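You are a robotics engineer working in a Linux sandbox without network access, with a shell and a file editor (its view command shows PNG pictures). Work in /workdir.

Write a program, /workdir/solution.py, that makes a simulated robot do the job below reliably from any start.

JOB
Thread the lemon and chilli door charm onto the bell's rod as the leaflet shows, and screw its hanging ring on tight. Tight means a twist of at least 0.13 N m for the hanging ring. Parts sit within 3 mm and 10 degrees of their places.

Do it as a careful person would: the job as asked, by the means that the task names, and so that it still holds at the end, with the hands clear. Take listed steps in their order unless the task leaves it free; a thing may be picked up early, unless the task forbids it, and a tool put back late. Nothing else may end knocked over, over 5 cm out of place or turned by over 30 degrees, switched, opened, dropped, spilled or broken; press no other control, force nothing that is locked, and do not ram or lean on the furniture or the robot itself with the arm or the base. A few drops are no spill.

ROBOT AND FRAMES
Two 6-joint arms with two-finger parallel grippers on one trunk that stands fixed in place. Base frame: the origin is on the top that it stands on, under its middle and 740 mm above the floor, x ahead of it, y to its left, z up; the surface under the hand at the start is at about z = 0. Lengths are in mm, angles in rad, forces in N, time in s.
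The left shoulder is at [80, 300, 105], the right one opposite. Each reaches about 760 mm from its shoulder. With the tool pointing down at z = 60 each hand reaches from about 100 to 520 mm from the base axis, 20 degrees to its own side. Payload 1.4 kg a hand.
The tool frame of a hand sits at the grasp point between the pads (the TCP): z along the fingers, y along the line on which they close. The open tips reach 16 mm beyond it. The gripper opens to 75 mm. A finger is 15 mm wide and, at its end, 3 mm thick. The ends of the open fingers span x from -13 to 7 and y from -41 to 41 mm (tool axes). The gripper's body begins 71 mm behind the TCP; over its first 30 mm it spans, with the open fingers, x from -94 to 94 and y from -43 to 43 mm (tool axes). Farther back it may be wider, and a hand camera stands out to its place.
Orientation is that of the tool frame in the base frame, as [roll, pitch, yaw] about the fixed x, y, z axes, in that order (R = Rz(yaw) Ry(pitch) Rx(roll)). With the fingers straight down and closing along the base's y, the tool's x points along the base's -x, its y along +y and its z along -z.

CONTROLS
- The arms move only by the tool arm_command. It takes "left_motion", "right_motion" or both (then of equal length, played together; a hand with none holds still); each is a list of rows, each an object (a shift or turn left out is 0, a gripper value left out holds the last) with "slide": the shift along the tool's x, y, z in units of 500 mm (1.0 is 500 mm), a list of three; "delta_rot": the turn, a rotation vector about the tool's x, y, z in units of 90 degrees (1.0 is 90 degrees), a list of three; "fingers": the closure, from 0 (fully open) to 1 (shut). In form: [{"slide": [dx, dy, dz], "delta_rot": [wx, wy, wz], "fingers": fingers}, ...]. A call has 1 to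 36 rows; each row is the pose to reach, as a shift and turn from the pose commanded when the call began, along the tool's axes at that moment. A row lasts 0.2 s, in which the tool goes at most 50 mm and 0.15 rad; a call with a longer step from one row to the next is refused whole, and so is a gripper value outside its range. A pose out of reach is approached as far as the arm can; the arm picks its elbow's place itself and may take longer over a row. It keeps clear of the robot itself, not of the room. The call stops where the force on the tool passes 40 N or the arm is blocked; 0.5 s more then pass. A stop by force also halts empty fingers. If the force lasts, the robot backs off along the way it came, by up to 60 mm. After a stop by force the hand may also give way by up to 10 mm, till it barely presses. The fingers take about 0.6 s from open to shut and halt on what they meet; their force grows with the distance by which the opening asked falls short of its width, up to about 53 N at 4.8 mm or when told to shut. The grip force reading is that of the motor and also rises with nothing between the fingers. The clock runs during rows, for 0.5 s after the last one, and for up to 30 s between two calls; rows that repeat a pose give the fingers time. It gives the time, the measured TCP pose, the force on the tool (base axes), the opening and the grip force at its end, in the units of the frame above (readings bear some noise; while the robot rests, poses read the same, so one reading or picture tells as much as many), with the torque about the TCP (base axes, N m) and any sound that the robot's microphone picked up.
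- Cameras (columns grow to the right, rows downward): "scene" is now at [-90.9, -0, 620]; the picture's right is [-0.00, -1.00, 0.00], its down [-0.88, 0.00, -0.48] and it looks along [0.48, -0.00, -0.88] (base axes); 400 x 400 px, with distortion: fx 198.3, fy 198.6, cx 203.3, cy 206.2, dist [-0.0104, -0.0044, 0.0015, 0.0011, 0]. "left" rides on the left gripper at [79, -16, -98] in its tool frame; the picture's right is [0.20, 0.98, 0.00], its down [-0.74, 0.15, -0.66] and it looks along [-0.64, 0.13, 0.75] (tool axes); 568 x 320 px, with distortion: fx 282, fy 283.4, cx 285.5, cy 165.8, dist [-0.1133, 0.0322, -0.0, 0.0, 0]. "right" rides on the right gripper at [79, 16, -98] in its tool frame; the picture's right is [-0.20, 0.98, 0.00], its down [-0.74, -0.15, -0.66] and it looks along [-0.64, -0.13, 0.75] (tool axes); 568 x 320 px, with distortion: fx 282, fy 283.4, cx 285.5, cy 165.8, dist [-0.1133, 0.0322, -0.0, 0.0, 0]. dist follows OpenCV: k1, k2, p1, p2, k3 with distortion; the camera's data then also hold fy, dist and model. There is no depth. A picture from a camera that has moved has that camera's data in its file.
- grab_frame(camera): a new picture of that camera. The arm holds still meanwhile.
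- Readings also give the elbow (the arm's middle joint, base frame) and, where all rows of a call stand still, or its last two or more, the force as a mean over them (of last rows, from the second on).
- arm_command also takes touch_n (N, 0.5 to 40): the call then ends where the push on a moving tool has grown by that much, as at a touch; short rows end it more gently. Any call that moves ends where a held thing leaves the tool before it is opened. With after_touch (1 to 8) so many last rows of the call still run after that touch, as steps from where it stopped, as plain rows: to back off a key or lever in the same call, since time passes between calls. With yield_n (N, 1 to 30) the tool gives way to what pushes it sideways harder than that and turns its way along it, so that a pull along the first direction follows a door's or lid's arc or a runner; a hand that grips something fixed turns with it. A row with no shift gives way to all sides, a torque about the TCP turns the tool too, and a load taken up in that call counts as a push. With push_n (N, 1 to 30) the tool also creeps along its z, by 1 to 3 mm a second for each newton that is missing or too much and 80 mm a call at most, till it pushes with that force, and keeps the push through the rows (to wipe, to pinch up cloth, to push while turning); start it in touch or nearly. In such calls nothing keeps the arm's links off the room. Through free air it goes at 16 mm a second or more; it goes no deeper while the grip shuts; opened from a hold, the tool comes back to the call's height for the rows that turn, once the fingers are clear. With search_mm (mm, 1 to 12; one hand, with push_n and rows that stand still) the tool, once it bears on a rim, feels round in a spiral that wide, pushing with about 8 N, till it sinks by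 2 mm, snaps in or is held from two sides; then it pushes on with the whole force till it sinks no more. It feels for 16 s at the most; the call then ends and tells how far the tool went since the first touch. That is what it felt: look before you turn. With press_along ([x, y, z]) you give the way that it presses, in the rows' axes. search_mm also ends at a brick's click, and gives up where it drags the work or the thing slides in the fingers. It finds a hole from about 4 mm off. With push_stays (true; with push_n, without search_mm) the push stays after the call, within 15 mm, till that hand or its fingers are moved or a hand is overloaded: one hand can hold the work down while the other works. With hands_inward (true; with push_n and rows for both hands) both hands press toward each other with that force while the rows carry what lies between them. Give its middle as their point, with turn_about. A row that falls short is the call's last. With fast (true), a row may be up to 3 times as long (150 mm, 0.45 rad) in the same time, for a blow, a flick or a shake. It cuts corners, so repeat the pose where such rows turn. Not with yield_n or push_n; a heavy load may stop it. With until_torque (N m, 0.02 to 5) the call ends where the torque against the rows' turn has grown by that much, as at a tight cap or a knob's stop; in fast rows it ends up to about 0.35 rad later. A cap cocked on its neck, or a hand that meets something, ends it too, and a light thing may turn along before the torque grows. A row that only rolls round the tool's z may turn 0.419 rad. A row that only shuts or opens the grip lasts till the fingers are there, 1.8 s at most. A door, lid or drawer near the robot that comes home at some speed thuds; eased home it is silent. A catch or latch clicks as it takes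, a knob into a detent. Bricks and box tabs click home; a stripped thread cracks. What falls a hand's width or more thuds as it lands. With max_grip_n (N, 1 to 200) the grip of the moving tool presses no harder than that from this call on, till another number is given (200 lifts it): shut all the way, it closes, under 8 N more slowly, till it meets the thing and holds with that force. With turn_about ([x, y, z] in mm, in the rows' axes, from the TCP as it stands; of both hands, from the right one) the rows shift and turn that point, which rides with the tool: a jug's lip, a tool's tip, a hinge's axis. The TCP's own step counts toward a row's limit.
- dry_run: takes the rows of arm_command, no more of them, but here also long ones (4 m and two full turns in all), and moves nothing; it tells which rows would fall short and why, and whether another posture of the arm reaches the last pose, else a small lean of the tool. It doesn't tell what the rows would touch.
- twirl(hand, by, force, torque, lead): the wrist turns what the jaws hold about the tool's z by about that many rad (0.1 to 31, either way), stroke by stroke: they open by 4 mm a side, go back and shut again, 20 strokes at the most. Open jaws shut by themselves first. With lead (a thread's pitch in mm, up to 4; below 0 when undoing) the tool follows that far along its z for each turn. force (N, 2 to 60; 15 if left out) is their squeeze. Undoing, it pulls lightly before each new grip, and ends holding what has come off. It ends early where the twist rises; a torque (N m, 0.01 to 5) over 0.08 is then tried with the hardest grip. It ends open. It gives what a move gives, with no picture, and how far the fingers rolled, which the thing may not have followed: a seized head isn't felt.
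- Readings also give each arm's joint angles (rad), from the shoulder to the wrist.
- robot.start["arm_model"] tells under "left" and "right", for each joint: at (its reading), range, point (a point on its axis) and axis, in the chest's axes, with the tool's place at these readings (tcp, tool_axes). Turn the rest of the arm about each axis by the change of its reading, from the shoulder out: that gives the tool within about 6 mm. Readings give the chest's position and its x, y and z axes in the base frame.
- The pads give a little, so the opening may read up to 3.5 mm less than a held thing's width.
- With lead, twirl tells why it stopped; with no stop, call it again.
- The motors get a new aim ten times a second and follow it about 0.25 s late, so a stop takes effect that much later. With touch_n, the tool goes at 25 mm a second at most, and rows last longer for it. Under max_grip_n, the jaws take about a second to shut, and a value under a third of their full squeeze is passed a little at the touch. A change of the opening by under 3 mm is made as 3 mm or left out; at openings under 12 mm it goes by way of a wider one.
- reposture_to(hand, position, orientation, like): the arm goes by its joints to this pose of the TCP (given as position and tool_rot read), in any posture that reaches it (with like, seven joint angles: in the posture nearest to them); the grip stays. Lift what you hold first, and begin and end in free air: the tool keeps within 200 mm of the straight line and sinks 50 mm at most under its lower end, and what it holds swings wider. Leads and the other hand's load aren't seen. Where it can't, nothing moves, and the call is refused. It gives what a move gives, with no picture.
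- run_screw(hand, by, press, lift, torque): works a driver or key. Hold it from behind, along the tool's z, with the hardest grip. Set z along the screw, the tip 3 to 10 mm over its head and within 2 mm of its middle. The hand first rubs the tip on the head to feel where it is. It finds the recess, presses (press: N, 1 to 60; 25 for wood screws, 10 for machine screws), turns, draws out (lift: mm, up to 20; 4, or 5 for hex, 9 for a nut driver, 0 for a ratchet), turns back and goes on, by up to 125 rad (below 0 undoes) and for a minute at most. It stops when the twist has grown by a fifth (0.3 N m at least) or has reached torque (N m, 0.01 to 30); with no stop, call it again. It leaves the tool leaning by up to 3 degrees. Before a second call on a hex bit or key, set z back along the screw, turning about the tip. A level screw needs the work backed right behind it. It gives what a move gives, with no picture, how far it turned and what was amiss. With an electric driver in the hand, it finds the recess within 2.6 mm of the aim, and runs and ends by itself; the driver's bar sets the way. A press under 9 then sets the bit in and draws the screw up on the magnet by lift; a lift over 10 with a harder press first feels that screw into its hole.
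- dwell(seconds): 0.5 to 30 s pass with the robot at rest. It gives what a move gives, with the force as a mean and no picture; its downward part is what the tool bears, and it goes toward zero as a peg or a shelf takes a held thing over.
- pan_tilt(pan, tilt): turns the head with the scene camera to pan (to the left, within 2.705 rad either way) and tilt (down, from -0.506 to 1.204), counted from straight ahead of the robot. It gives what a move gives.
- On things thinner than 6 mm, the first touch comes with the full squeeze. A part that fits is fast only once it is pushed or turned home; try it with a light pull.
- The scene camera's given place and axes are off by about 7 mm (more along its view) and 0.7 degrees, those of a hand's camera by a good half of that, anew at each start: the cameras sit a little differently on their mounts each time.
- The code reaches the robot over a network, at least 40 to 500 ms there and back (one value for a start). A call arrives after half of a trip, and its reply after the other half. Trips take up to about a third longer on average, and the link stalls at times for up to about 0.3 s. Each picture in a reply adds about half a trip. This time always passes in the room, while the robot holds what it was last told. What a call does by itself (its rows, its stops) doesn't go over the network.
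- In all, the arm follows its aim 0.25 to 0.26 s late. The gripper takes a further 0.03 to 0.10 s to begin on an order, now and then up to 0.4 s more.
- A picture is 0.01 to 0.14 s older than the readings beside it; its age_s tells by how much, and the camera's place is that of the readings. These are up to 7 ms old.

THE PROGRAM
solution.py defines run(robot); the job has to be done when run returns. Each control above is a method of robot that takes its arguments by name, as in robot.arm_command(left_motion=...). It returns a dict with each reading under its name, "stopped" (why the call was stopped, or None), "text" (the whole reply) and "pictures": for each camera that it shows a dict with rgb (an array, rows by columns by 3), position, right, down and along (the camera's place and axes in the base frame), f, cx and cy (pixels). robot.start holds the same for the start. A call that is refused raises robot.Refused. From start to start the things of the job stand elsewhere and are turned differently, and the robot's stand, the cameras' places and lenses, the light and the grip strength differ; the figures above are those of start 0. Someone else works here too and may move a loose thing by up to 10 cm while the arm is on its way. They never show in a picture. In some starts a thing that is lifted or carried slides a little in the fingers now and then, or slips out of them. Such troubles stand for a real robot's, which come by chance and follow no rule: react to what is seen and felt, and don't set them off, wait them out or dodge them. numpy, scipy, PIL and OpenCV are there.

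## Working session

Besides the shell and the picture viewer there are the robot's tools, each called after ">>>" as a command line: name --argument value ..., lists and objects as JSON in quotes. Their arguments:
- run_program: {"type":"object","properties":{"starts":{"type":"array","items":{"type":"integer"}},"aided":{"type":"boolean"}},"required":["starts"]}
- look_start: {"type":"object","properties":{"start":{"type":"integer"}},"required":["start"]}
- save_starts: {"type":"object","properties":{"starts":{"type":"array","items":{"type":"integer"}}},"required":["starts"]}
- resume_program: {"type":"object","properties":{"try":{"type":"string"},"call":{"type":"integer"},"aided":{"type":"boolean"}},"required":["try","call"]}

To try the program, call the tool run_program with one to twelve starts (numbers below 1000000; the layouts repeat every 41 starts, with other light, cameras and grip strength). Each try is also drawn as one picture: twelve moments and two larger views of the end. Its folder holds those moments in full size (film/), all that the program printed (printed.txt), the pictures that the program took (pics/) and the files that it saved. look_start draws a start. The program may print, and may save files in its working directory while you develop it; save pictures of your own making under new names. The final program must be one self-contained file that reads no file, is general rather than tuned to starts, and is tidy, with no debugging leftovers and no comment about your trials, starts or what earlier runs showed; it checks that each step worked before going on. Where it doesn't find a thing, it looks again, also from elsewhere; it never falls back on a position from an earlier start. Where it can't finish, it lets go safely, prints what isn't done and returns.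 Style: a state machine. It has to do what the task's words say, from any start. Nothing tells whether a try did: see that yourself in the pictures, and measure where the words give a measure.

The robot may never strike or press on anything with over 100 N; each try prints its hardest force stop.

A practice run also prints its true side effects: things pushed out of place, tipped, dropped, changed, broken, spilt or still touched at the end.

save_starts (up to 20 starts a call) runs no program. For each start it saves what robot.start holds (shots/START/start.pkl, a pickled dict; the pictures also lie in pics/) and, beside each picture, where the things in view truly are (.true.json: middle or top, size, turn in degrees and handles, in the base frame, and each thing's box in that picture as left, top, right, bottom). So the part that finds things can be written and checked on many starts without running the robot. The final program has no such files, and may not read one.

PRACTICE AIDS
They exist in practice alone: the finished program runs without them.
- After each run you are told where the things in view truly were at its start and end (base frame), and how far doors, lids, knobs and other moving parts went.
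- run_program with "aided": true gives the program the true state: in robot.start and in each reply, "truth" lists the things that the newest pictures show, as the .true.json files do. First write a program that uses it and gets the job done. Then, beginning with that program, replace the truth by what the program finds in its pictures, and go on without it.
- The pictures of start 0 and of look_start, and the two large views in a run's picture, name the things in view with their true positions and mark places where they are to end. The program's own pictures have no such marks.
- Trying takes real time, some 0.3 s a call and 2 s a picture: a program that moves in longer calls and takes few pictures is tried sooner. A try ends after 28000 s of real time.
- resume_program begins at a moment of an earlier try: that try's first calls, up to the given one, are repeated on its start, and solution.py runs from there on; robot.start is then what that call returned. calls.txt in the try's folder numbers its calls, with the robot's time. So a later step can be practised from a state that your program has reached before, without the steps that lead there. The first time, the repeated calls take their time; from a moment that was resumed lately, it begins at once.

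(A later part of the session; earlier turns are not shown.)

View /workdir/dev/v.png

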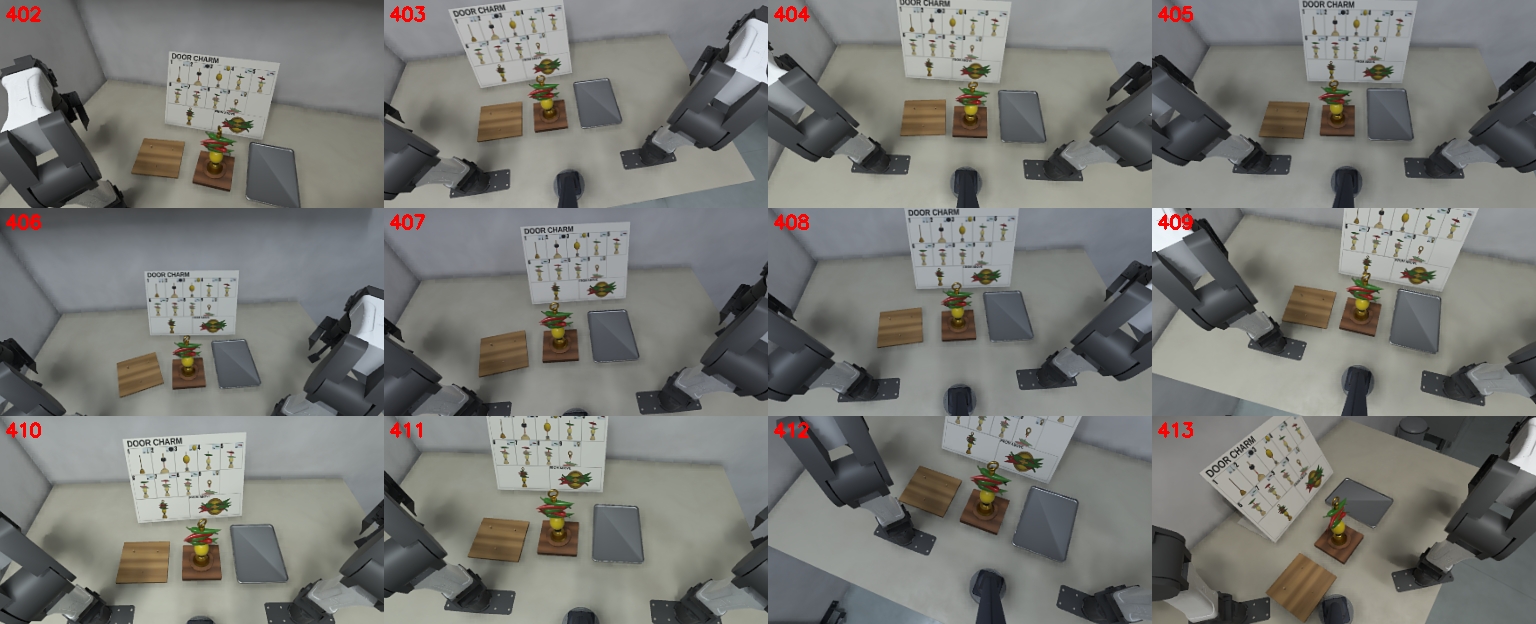

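>>> run_program --starts '[414,415,416,417,418,419,420,421,422,423,424,425]'

```text
start 414: the program ran to its end; ended at 1446 s after 703 calls; force stops 0; side effects: none; picture: runs/053_start414/film.png
truly, at the start (base frame, mm): coal bead middle [374.0, 258.0, 18.0], turned -134.0 degrees; resin lemon middle [244.0, 307.0, 35.0], turned 73.0 degrees; resin chilli middle [242.0, -158.0, 11.0], turned -84.0 degrees; resin chilli middle [371.0, -159.0, 11.0], turned -95.0 degrees; resin chilli middle [281.0, -161.0, 11.0], turned 86.0 degrees; resin chilli middle [328.0, -159.0, 11.0], turned -86.0 degrees; resin chilli middle [410.0, -161.0, 11.0], turned 94.0 degrees; hanging ring middle [241.0, 229.0, 9.0], turned -169.0 degrees; lemon board middle [322.0, 263.0, 12.0], turned -73.0 degrees; chilli tray middle [326.0, -160.0, 6.0], turned -90.0 degrees; charm leaflet middle [564.0, 99.0, 133.0], turned -90.0 degrees; bell rod middle [286.0, 40.0, 114.0], turned -90.0 degrees; threading block middle [286.0, 40.0, 14.0], turned -90.0 degrees
truly, at the end (base frame, mm): coal bead middle [287.0, 42.0, 68.0], turned -115.0 degrees; resin lemon middle [286.0, 41.0, 101.0], turned -29.0 degrees; resin chilli middle [287.0, 37.0, 133.0], turned -92.0 degrees; resin chilli middle [284.0, 45.0, 175.0], turned 93.0 degrees; resin chilli middle [288.0, 38.0, 161.0], turned -78.0 degrees; resin chilli middle [285.0, 45.0, 147.0], turned 78.0 degrees; resin chilli middle [287.0, 37.0, 189.0], turned -102.0 degrees; hanging ring middle [286.0, 41.0, 217.0], turned 100.0 degrees; lemon board middle [323.0, 263.0, 12.0], turned -73.0 degrees; chilli tray middle [326.0, -160.0, 6.0], turned -90.0 degrees
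PICK: the fingers did not close on the hanging ring
The charm is threaded and its ring is tight.

start 415: the program ran to its end; ended at 1485 s after 690 calls; force stops 0; side effects: none; picture: runs/053_start415/film.png
truly, at the start (base frame, mm): coal bead middle [246.0, 227.0, 18.0], turned 173.0 degrees; resin lemon middle [230.0, 484.0, 22.0], turned 169.0 degrees; resin chilli middle [192.0, -108.0, 11.0], turned -84.0 degrees; resin chilli middle [321.0, -109.0, 11.0], turned -95.0 degrees; resin chilli middle [123.0, -204.0, 7.0], turned -104.0 degrees; resin chilli middle [278.0, -109.0, 11.0], turned -86.0 degrees; resin chilli middle [360.0, -111.0, 11.0], turned 94.0 degrees; hanging ring middle [177.0, 245.0, 13.0], turned 62.0 degrees; lemon board middle [257.0, 289.0, 12.0], turned -95.0 degrees; chilli tray middle [276.0, -110.0, 6.0], turned -90.0 degrees; bell rod middle [236.0, 90.0, 114.0], turned -90.0 degrees; threading block middle [236.0, 90.0, 14.0], turned -90.0 degrees; charm leaflet middle [548.0, 39.0, 133.0], turned -89.0 degrees
truly, at the end (base frame, mm): coal bead middle [235.0, 91.0, 68.0], turned -144.0 degrees; resin lemon middle [236.0, 91.0, 101.0], turned 0.0 degrees; resin chilli middle [238.0, 87.0, 133.0], turned -91.0 degrees; resin chilli middle [234.0, 94.0, 175.0], turned 94.0 degrees; resin chilli middle [238.0, 87.0, 161.0], turned -77.0 degrees; resin chilli middle [234.0, 95.0, 147.0], turned 78.0 degrees; resin chilli middle [237.0, 87.0, 189.0], turned -100.0 degrees; hanging ring middle [235.0, 91.0, 217.0], turned -59.0 degrees; lemon board middle [257.0, 289.0, 12.0], turned -95.0 degrees; chilli tray middle [277.0, -110.0, 6.0], turned -90.0 degrees; bell rod middle [235.0, 91.0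, 114.0], turned -89.0 degrees; threading block middle [236.0, 90.0, 14.0], turned -90.0 degrees
PICK: the green chilli is not where it lay
The charm is threaded and its ring is tight.

start 416: the program ran to its end; ended at 1619 s after 739 calls; force stops 0; side effects: none; picture: runs/053_start416/film.png
truly, at the start (base frame, mm): coal bead middle [250.0, 366.0, 18.0], turned 94.0 degrees; resin lemon middle [420.0, 298.0, 22.0], turned -55.0 degrees; resin chilli middle [284.0, -213.0, 7.0], turned -10.0 degrees; resin chilli middle [370.0, -109.0, 11.0], turned -95.0 degrees; resin chilli middle [281.0, -111.0, 11.0], turned 86.0 degrees; resin chilli middle [328.0, -109.0, 11.0], turned -86.0 degrees; resin chilli middle [410.0, -111.0, 11.0], turned 94.0 degrees; hanging ring middle [346.0, 198.0, 10.0], turned 110.0 degrees; lemon board middle [296.0, 290.0, 12.0], turned -90.0 degrees; chilli tray middle [326.0, -110.0, 6.0], turned -90.0 degrees; charm leaflet middle [567.0, 119.0, 133.0], turned -88.0 degrees; bell rod middle [286.0, 90.0, 114.0], turned -90.0 degrees; threading block middle [286.0, 90.0, 14.0], turned -90.0 degrees
truly, at the end (base frame, mm): resin lemon middle [287.0, 90.0, 101.0], turned -71.0 degrees; resin chilli middle [289.0, 86.0, 133.0], turned -90.0 degrees; resin chilli middle [286.0, 94.0, 147.0], turned 80.0 degrees; resin chilli middle [290.0, 87.0, 161.0], turned -76.0 degrees; resin chilli middle [285.0, 94.0, 175.0], turned 95.0 degrees; resin chilli middle [288.0, 86.0, 189.0], turned -102.0 degrees; hanging ring middle [287.0, 90.0, 217.0], turned -82.0 degrees; lemon board middle [296.0, 290.0, 12.0], turned -90.0 degrees; bell rod middle [287.0, 90.0, 114.0], turned -88.0 degrees; chilli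 tray middle [326.0, -110.0, 6.0], turned -90.0 degrees; threading block middle [286.0, 90.0, 14.0], turned -90.0 degrees
PICK: the fingers did not close on the red chilli
FIND: the hanging ring could not be measured
The charm is threaded and its ring is tight.

start 417: the program ran to its end; ended at 1548 s after 706 calls; force stops 0; side effects: none; picture: runs/053_start417/film.png
truly, at the start (base frame, mm): coal bead middle [264.0, 326.0, 18.0], turned 103.0 degrees; resin chilli middle [242.0, -58.0, 11.0], turned -84.0 degrees; resin chilli middle [371.0, -59.0, 11.0], turned -95.0 degrees; resin chilli middle [281.0, -61.0, 11.0], turned 86.0 degrees; resin chilli middle [328.0, -59.0, 11.0], turned -86.0 degrees; resin chilli middle [410.0, -61.0, 11.0], turned 94.0 degrees; hanging ring middle [213.0, 300.0, 13.0], turned -50.0 degrees; lemon board middle [296.0, 340.0, 12.0], turned -90.0 degrees; bell rod middle [286.0, 140.0, 114.0], turned -90.0 degrees; threading block middle [286.0, 140.0, 14.0], turned -90.0 degrees; charm leaflet middle [566.0, 79.0, 133.0], turned -90.0 degrees; chilli tray middle [326.0, -60.0, 6.0], turned -90.0 degrees
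truly, at the end (base frame, mm): resin lemon middle [286.0, 141.0, 101.0], turned 17.0 degrees; resin chilli middle [289.0, 138.0, 161.0], turned -74.0 degrees; resin chilli middle [284.0, 144.0, 175.0], turned 96.0 degrees; resin chilli middle [288.0, 137.0, 189.0], turned -100.0 degrees; resin chilli middle [285.0, 145.0, 147.0], turned 80.0 degrees; resin chilli middle [288.0, 137.0, 133.0], turned -89.0 degrees; hanging ring middle [286.0, 141.0, 217.0], turned -30.0 degrees; lemon board middle [298.0, 340.0, 12.0], turned -89.0 degrees; bell rod middle [286.0, 141.0, 114.0], turned -88.0 degrees; threading block middle [286.0, 140.0, 14.0], turned -90.0 degrees
The charm is threaded and its ring is tight.

start 418: the program ran to its end; ended at 1552 s after 632 calls; force stops 0; side effects: none; picture: runs/053_start418/film.png
truly, at the start (base frame, mm): coal bead middle [231.0, 367.0, 10.0], turned -93.0 degrees; resin chilli middle [194.0, -180.0, 11.0], turned -71.0 degrees; resin chilli middle [319.0, -151.0, 11.0], turned -82.0 degrees; resin chilli middle [233.0, -174.0, 11.0], turned 99.0 degrees; resin chilli middle [278.0, -161.0, 11.0], turned -73.0 degrees; resin chilli middle [358.0, -145.0, 11.0], turned 107.0 degrees; hanging ring middle [265.0, 246.0, 16.0], turned -35.0 degrees; lemon board middle [265.0, 242.0, 12.0], turned -98.0 degrees; chilli tray middle [276.0, -163.0, 6.0], turned -77.0 degrees; charm leaflet middle [542.0, 46.0, 133.0], turned -90.0 degrees; bell rod middle [236.0, 40.0, 114.0], turned -90.0 degrees; threading block middle [236.0, 40.0, 14.0], turned -90.0 degrees
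truly, at the end (base frame, mm): coal bead middle [236.0, 39.0, 68.0], turned 97.0 degrees; resin lemon middle [235.0, 39.0, 101.0], turned -149.0 degrees; resin chilli middle [237.0, 36.0, 133.0], turned -92.0 degrees; resin chilli middle [234.0, 44.0, 147.0], turned 78.0 degrees; resin chilli middle [236.0, 36.0, 189.0], turned -103.0 degrees; resin chilli middle [233.0, 43.0, 175.0], turned 93.0 degrees; resin chilli middle [238.0, 37.0, 161.0], turned -77.0 degrees; hanging ring middle [235.0, 40.0, 217.0], turned -66.0 degrees; lemon board middle [265.0, 242.0, 12.0], turned -98.0 degrees; chilli tray middle [276.0, -163.0, 6.0], turned -77.0 degrees
The charm is threaded and its ring is tight.

start 419: the program ran to its end; ended at 1466 s after 689 calls; force stops 0; side effects: none; picture: runs/053_start419/film.png
truly, at the start (base frame, mm): coal bead middle [309.0, 218.0, 18.0], turned 63.0 degrees; resin lemon middle [349.0, 298.0, 35.0], turned -137.0 degrees; resin chilli middle [242.0, -158.0, 11.0], turned -84.0 degrees; resin chilli middle [371.0, -159.0, 11.0], turned -95.0 degrees; resin chilli middle [177.0, -135.0, 7.0], turned 72.0 degrees; resin chilli middle [328.0, -159.0, 11.0], turned -86.0 degrees; resin chilli middle [410.0, -161.0, 11.0], turned 94.0 degrees; hanging ring middle [205.0, 186.0, 8.0], turned 6.0 degrees; lemon board middle [292.0, 231.0, 12.0], turned -88.0 degrees; chilli tray middle [326.0, -160.0, 6.0], turned -90.0 degrees; bell rod middle [286.0, 40.0, 114.0], turned -90.0 degrees; threading block middle [286.0, 40.0, 14.0], turned -90.0 degrees; charm leaflet middle [605.0, -66.0, 133.0], turned -89.0 degrees
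truly, at the end (base frame, mm): resin lemon middle [287.0, 41.0, 101.0], turned 164.0 degrees; resin chilli middle [289.0, 37.0, 133.0], turned -91.0 degrees; resin chilli middle [285.0, 44.0, 175.0], turned 95.0 degrees; resin chilli middle [290.0, 38.0, 161.0], turned -76.0 degrees; resin chilli middle [286.0, 45.0, 147.0], turned 79.0 degrees; resin chilli middle [288.0, 37.0, 189.0], turned -102.0 degrees; hanging ring middle [287.0, 40.0, 217.0], turned -54.0 degrees; lemon board middle [292.0, 231.0, 12.0], turned -88.0 degrees; chilli tray middle [326.0, -160.0, 6.0], turned -90.0 degrees
The charm is threaded and its ring is tight.

start 420: the program ran to its end; ended at 1438 s after 667 calls; force stops 0; side effects: none; picture: runs/053_start420/film.png
truly, at the start (base frame, mm): coal bead middle [229.0, 249.0, 18.0], turned 174.0 degrees; resin lemon middle [228.0, 185.0, 35.0], turned -57.0 degrees; resin chilli middle [192.0, -208.0, 11.0], turned -84.0 degrees; resin chilli middle [321.0, -209.0, 11.0], turned -95.0 degrees; resin chilli middle [231.0, -211.0, 11.0], turned 86.0 degrees; resin chilli middle [278.0, -209.0, 11.0], turned -86.0 degrees; resin chilli middle [360.0, -211.0, 11.0], turned 94.0 degrees; hanging ring middle [190.0, 96.0, 11.0], turned 129.0 degrees; chilli tray middle [276.0, -210.0, 6.0], turned -90.0 degrees; lemon board middle [246.0, 190.0, 12.0], turned -90.0 degrees; charm leaflet middle [547.0, 90.0, 133.0], turned -93.0 degrees; bell rod middle [236.0, -10.0, 114.0], turned -90.0 degrees; threading block middle [236.0, -10.0, 14.0], turned -90.0 degrees
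truly, at the end (base frame, mm): resin lemon middle [236.0, -10.0, 101.0], turned 114.0 degrees; resin chilli middle [240.0, -14.0, 161.0], turned -77.0 degrees; resin chilli middle [235.0, -7.0, 175.0], turned 94.0 degrees; resin chilli middle [239.0, -14.0, 133.0], turned -91.0 degrees; resin chilli middle [236.0, -7.0, 147.0], turned 78.0 degrees; resin chilli middle [238.0, -14.0, 189.0], turned -100.0 degrees; hanging ring middle [237.0, -10.0, 217.0], turned 47.0 degrees; lemon board middle [246.0, 190.0, 12.0], turned -90.0 degrees; chilli tray middle [278.0, -210.0, 6.0], turned -90.0 degrees
PICK: the fingers did not close on the coal bead
The charm is threaded and its ring is tight.

start 421: the program ran to its end; ended at 1723 s after 718 calls; force stops 0; side effects: none; picture: runs/053_start421/film.png
truly, at the start (base frame, mm): coal bead middle [306.0, 294.0, 18.0], turned -174.0 degrees; resin lemon middle [296.0, 373.0, 35.0], turned 40.0 degrees; resin chilli middle [192.0, -108.0, 11.0], turned -84.0 degrees; resin chilli middle [321.0, -109.0, 11.0], turned -95.0 degrees; resin chilli middle [131.0, -166.0, 7.0], turned -74.0 degrees; resin chilli middle [278.0, -109.0, 11.0], turned -86.0 degrees; resin chilli middle [360.0, -111.0, 11.0], turned 94.0 degrees; hanging ring middle [177.0, 198.0, 8.0], turned -90.0 degrees; lemon board middle [249.0, 294.0, 12.0], turned -89.0 degrees; chilli tray middle [276.0, -110.0, 6.0], turned -90.0 degrees; bell rod middle [236.0, 90.0, 114.0], turned -90.0 degrees; threading block middle [236.0, 90.0, 14.0], turned -90.0 degrees; charm leaflet middle [542.0, -4.0, 133.0], turned -86.0 degrees
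truly, at the end (base frame, mm): coal bead middle [238.0, 90.0, 68.0], turned 43.0 degrees; resin lemon middle [238.0, 90.0, 101.0], turned 42.0 degrees; resin chilli middle [239.0, 87.0, 133.0], turned -94.0 degrees; resin chilli middle [237.0, 95.0, 147.0], turned 76.0 degrees; resin chilli middle [238.0, 86.0, 189.0], turned -102.0 degrees; resin chilli middle [236.0, 94.0, 175.0], turned 92.0 degrees; resin chilli middle [240.0, 87.0, 161.0], turned -79.0 degrees; hanging ring middle [237.0, 90.0, 217.0], turned -82.0 degrees; lemon board middle [249.0, 294.0, 12.0], turned -89.0 degrees; chilli tray middle [277.0, -110.0, 6.0], turned -90.0 degrees; bell rod middle [237.0, 90.0, 114.0], turned -92.0 degrees; threading block middle [236.0, 90.0, 14.0], turned -90.0 degrees
FIND: the green chilli could not be measured
LINE_UP: the green chilli and the rod don't show as expected
FIND: the hanging ring could not be measured
PICK: the fingers did not close on the hanging ring
The charm is threaded and its ring is tight.

start 422: the program ran to its end; ended at 1490 s after 663 calls; force stops 0; side effects: none; picture: runs/053_start422/film.png
truly, at the start (base frame, mm): coal bead middle [251.0, 171.0, 18.0], turned -126.0 degrees; resin lemon middle [440.0, 227.0, 22.0], turned -94.0 degrees; resin chilli middle [127.0, -188.0, 7.0], turned 133.0 degrees; resin chilli middle [320.0, -191.0, 11.0], turned -92.0 degrees; resin chilli middle [231.0, -199.0, 11.0], turned 89.0 degrees; resin chilli middle [278.0, -193.0, 11.0], turned -83.0 degrees; resin chilli middle [359.0, -191.0, 11.0], turned 97.0 degrees; hanging ring middle [313.0, 103.0, 9.0], turned 144.0 degrees; chilli tray middle [276.0, -195.0, 6.0], turned -87.0 degrees; lemon board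 middle [241.0, 192.0, 12.0], turned -91.0 degrees; charm leaflet middle [547.0, -64.0, 133.0], turned -90.0 degrees; bell rod middle [236.0, -10.0, 114.0], turned -90.0 degrees; threading block middle [236.0, -10.0, 14.0], turned -90.0 degrees
truly, at the end (base frame, mm): coal bead middle [237.0, -10.0, 68.0], turned -82.0 degrees; resin lemon middle [237.0, -10.0, 101.0], turned -45.0 degrees; resin chilli middle [238.0, -15.0, 189.0], turned -100.0 degrees; resin chilli middle [235.0, -7.0, 175.0], turned 94.0 degrees; resin chilli middle [239.0, -14.0, 133.0], turned -91.0 degrees; resin chilli middle [236.0, -6.0, 147.0], turned 79.0 degrees; resin chilli middle [240.0, -14.0, 161.0], turned -79.0 degrees; hanging ring middle [237.0, -10.0, 217.0], turned -74.0 degrees; chilli tray middle [276.0, -195.0, 6.0], turned -87.0 degrees; lemon board middle [240.0, 192.0, 12.0], turned -91.0 degrees
The charm is threaded and its ring is tight.

start 423: the program ran to its end; ended at 1375 s after 636 calls; force stops 0; side effects: none; picture: runs/053_start423/film.png
truly, at the start (base frame, mm): coal bead middle [385.0, 175.0, 10.0], turned -152.0 degrees; resin lemon middle [287.0, 266.0, 35.0], turned 99.0 degrees; resin chilli middle [262.0, -248.0, 12.0], turned -111.0 degrees; resin chilli middle [371.0, -209.0, 11.0], turned -95.0 degrees; resin chilli middle [175.0, -247.0, 7.0], turned 108.0 degrees; resin chilli middle [328.0, -209.0, 11.0], turned -86.0 degrees; resin chilli middle [410.0, -211.0, 11.0], turned 94.0 degrees; hanging ring middle [235.0, 142.0, 16.0], turned -103.0 degrees; chilli tray middle [326.0, -210.0, 6.0], turned -90.0 degrees; lemon board middle [292.0, 203.0, 12.0], turned -86.0 degrees; bell rod middle [286.0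, -10.0, 114.0], turned -90.0 degrees; charm leaflet middle [575.0, -28.0, 133.0], turned -93.0 degrees; threading block middle [286.0, -10.0, 14.0], turned -90.0 degrees
truly, at the end (base frame, mm): resin lemon middle [286.0, -11.0, 101.0], turned 125.0 degrees; resin chilli middle [288.0, -14.0, 133.0], turned -90.0 degrees; resin chilli middle [285.0, -7.0, 147.0], turned 81.0 degrees; resin chilli middle [288.0, -14.0, 189.0], turned -101.0 degrees; resin chilli middle [284.0, -7.0, 175.0], turned 96.0 degrees; resin chilli middle [289.0, -14.0, 161.0], turned -75.0 degrees; hanging ring middle [287.0, -11.0, 217.0], turned 30.0 degrees; chilli tray middle [326.0, -210.0, 6.0], turned -90.0 degrees; lemon board middle [292.0, 203.0, 12.0], turned -86.0 degrees
PICK: the red chilli is not where it lay
The charm is threaded and its ring is tight.

start 424: the program ran to its end; ended at 1600 s after 719 calls; force stops 0; side effects: none; picture: runs/053_start424/film.png
truly, at the start (base frame, mm): coal bead middle [222.0, 335.0, 11.0], turned -179.0 degrees; resin lemon middle [488.0, 296.0, 22.0], turned -65.0 degrees; resin chilli middle [242.0, -158.0, 11.0], turned -84.0 degrees; resin chilli middle [371.0, -159.0, 11.0], turned -95.0 degrees; resin chilli middle [281.0, -161.0, 11.0], turned 86.0 degrees; resin chilli middle [328.0, -159.0, 11.0], turned -86.0 degrees; resin chilli middle [410.0, -161.0, 11.0], turned 94.0 degrees; hanging ring middle [333.0, 325.0, 12.0], turned -11.0 degrees; lemon board middle [299.0, 237.0, 12.0], turned -89.0 degrees; chilli tray middle [326.0, -160.0, 6.0], turned -90.0 degrees; bell rod middle [286.0, 40.0, 114.0], turned -90.0 degrees; threading block middle [286.0, 40.0, 14.0], turned -90.0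 degrees; charm leaflet middle [594.0, 68.0, 133.0], turned -85.0 degrees
truly, at the end (base frame, mm): resin lemon middle [287.0, 41.0, 101.0], turned -22.0 degrees; resin chilli middle [290.0, 38.0, 161.0], turned -76.0 degrees; resin chilli middle [285.0, 44.0, 175.0], turned 95.0 degrees; resin chilli middle [288.0, 37.0, 189.0], turned -101.0 degrees; resin chilli middle [286.0, 45.0, 147.0], turned 80.0 degrees; resin chilli middle [289.0, 37.0, 133.0], turned -91.0 degrees; hanging ring middle [287.0, 41.0, 217.0], turned -93.0 degrees; lemon board middle [299.0, 237.0, 12.0], turned -89.0 degrees; chilli tray middle [327.0, -160.0, 6.0], turned -90.0 degrees
PICK: the red chilli is not where it lay
The charm is threaded and its ring is tight.

start 425: the program ran to its end; ended at 1848 s after 1108 calls; force stops 0; side effects: none; picture: runs/053_start425/film.png
truly, at the start (base frame, mm): coal bead middle [239.0, 316.0, 18.0], turned 88.0 degrees; resin lemon middle [414.0, 352.0, 22.0], turned -97.0 degrees; resin chilli middle [192.0, -108.0, 11.0], turned -84.0 degrees; resin chilli middle [321.0, -109.0, 11.0], turned -95.0 degrees; resin chilli middle [231.0, -111.0, 11.0], turned 86.0 degrees; resin chilli middle [278.0, -109.0, 11.0], turned -86.0 degrees; resin chilli middle [360.0, -111.0, 11.0], turned 94.0 degrees; hanging ring middle [149.0, 306.0, 14.0], turned -124.0 degrees; lemon board middle [236.0, 284.0, 12.0], turned -78.0 degrees; chilli tray middle [276.0, -110.0, 6.0], turned -90.0 degrees; bell rod middle [236.0, 90.0, 114.0], turned -90.0 degrees; threading block middle [236.0, 90.0, 14.0], turned -90.0 degrees; charm leaflet middle [536.0, -29.0, 133.0], turned -94.0 degrees
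truly, at the end (base frame, mm): resin lemon middle [236.0, 90.0, 101.0], turned 171.0 degrees; resin chilli middle [240.0, 87.0, 161.0], turned -76.0 degrees; resin chilli middle [234.0, 93.0, 175.0], turned 96.0 degrees; resin chilli middle [238.0, 87.0, 189.0], turned -100.0 degrees; resin chilli middle [235.0, 93.0, 147.0], turned 79.0 degrees; resin chilli middle [239.0, 86.0, 133.0], turned -92.0 degrees; hanging ring middle [148.0, 308.0, 13.0], turned -119.0 degrees; lemon board middle [236.0, 284.0, 12.0], turned -78.0 degrees; bell rod middle [236.0, 90.0, 114.0], turned -90.0 degrees; chilli tray middle [278.0, -110.0, 6.0], turned -90.0 degrees; threading block middle [236.0, 90.0, 14.0], turned -90.0 degrees
FIND: the hanging ring could not be measured
FIND: no hanging ring can be taken as it lies
FIND: no hanging ring can be taken as it lies
FIND: no hanging ring can be taken as it lies
FIND: no hanging ring can be taken as it lies
FIND: no hanging ring can be taken as it lies
FIND: no hanging ring can be taken as it lies
FIND: the hanging ring could not be measured
FIND: no hanging ring can be taken as it lies
FIND: no hanging ring can be taken as it lies
FIND: no hanging ring can be taken as it lies
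FIND: no hanging ring can be taken as it lies
FIND: no hanging ring can be taken as it lies
PICK: the fingers met something on their way to the hanging ring
FIND: no hanging ring can be taken as it lies
PICK: the fingers met something on their way to the hanging ring
FIND: no hanging ring can be taken as it lies
FIND: no hanging ring can be taken as it lies
PICK: the fingers met something on their way to the hanging ring
FIND: no hanging ring can be taken as it lies
FIND: no hanging ring can be taken as it lies
FIND: no hanging ring can be taken as it lies
FIND: the hanging ring could not be measured
FIND: no hanging ring can be taken as it lies
FIND: no hanging ring can be taken as it lies
Not done: step 8, the hanging ring, is not on the rod
Not done: the ring is not tight
```

```bash
cd /workdir; ls runs/053_start425/pics | grep png | tail -62 | tr '\n' ' '; grep -v '^   \(ring\|= stroke\|sight\)' runs/048_start343/dev.txt | grep -A14 -m1 'hangi' | cut -c1-170; ls -d runs/*_start{15,56,97,138,179,220,261,302,343,384} 2>/dev/null
```

```text
358_right.png 361_right.png 365_right.png 370_right.png 374_right.png 378_right.png 379_left.png 381_right.png 382_left.png 389_right.png 394_left.png 396_left.png 398_left.png 426_left.png 430_left.png 457_left.png 459_left.png 494_left.png 496_left.png 528_left.png 530_left.png 560_left.png 562_left.png 591_left.png 594_left.png 596_left.png 599_left.png 601_left.png 603_left.png 637_left.png 639_left.png 673_left.png 676_left.png 705_left.png 707_left.png 743_left.png 746_left.png 779_left.png 782_left.png 808_right.png 814_left.png 816_left.png 818_left.png 820_left.png 822_left.png 825_left.png 860_left.png 863_left.png 880_right.png 887_left.png 889_left.png 891_left.png 923_left.png 926_left.png 962_left.png 966_left.png 980_right.png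 986_left.png 988_left.png 990_left.png 992_left.png 995_left.png  1023 #388 find [23s cpu 12] hangi [147. 307.  14.] err [-1.5  0.7 -0.1] tilt 114/114 yaw -1 0.81 right az100 t47 r23 w15+16
 1067 #395 pick FAILED 
PICK: the fingers met something on their way to the hanging ring
 1070 #396 recover [3s cpu 0] 
 1098 #425 find [28s cpu 15] hangi [147. 307.  14.] err [-2.1  1.3 -0.2] tilt 113/114 yaw -3 0.81 right az106 t43 r13 w15+6
 1147 #434 pick [49s cpu 2] 
   grasp support hanging ring 0.35
 1147 #435 check_grasp [0s cpu 0] w 13.9 hangi [170. 271.  73.] err [-5.8  1.3  0.3] tilt 113/110 yaw -172
   grasp support hanging ring 0.35
 1169 #441 lay_down [22s cpu 2] 
 1182 #446 find [13s cpu 1] hangi [ 316. -294.    6.] err [-2.7 -3.2 -0. ] tilt 100/100 yaw 1 0.90 right az11 t-5 r-0 w30+16
 1198 #452 pick [17s cpu 0] 
 1198 #453 check_grasp [0s cpu 0] w 28.5 hangi [ 319. -294.   63.] err [-1.5 -2.  -2.3] tilt 101/101 yaw -179
 1221 #466 line_up [23s cpu 1] az46 t97 r-5 depth 17
 1226 #470 thread [5s cpu 0] 
runs/035_start179
runs/036_start220
runs/048_start343
```

View /workdir/runs/053_start425/film.png

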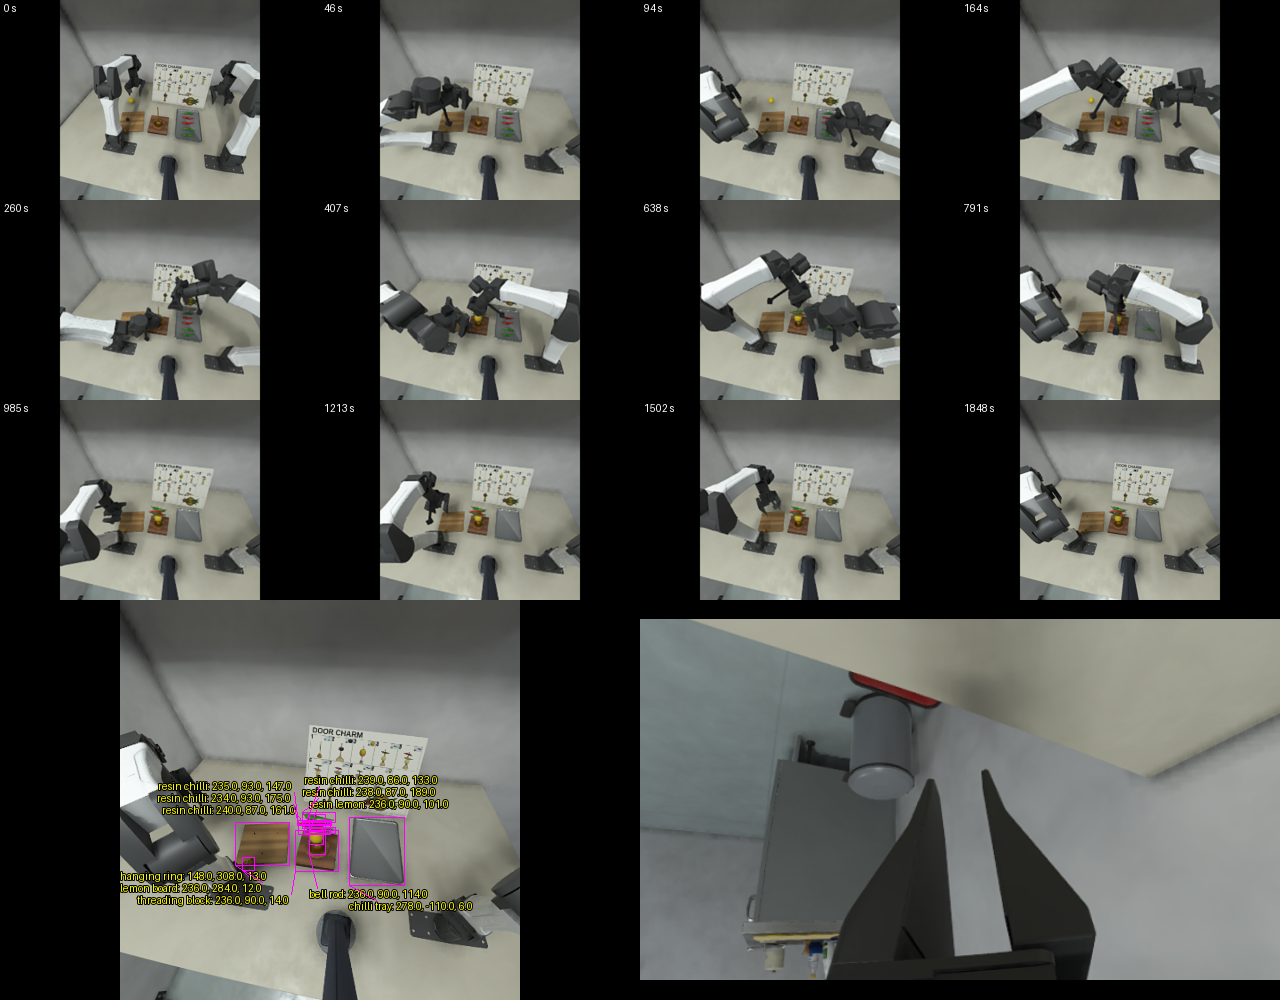

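```bash
cd /workdir && cmp solution.py runs/053_start425/solution.py && echo same && diff -rq src src_bak12 ; wc -l src/* solution.py && ls runs | tail -5 && cat runs/053_start425/printed.txt | tail -40
```

```text
same
    29 src/00_head.py
   119 src/10_geom.py
   135 src/20_arm.py
   295 src/30_shapes.py
   223 src/40_vision.py
   249 src/50_room.py
   159 src/60_rig.py
   206 src/70_survey.py
   304 src/75_parts.py
   324 src/80_plan.py
   292 src/85_hands.py
   138 src/88_ring.py
   316 src/90_job.py
  2813 solution.py
  5602 total
053_start421
053_start422
053_start423
053_start424
053_start425
FIND: the hanging ring could not be measured
FIND: no hanging ring can be taken as it lies
FIND: no hanging ring can be taken as it lies
FIND: no hanging ring can be taken as it lies
FIND: no hanging ring can be taken as it lies
FIND: no hanging ring can be taken as it lies
FIND: no hanging ring can be taken as it lies
FIND: the hanging ring could not be measured
FIND: no hanging ring can be taken as it lies
FIND: no hanging ring can be taken as it lies
FIND: no hanging ring can be taken as it lies
FIND: no hanging ring can be taken as it lies
FIND: no hanging ring can be taken as it lies
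PICK: the fingers met something on their way to the hanging ring
FIND: no hanging ring can be taken as it lies
PICK: the fingers met something on their way to the hanging ring
FIND: no hanging ring can be taken as it lies
FIND: no hanging ring can be taken as it lies
PICK: the fingers met something on their way to the hanging ring
FIND: no hanging ring can be taken as it lies
FIND: no hanging ring can be taken as it lies
FIND: no hanging ring can be taken as it lies
FIND: the hanging ring could not be measured
FIND: no hanging ring can be taken as it lies
FIND: no hanging ring can be taken as it lies
Not done: step 8, the hanging ring, is not on the rod
Not done: the ring is not tight
```

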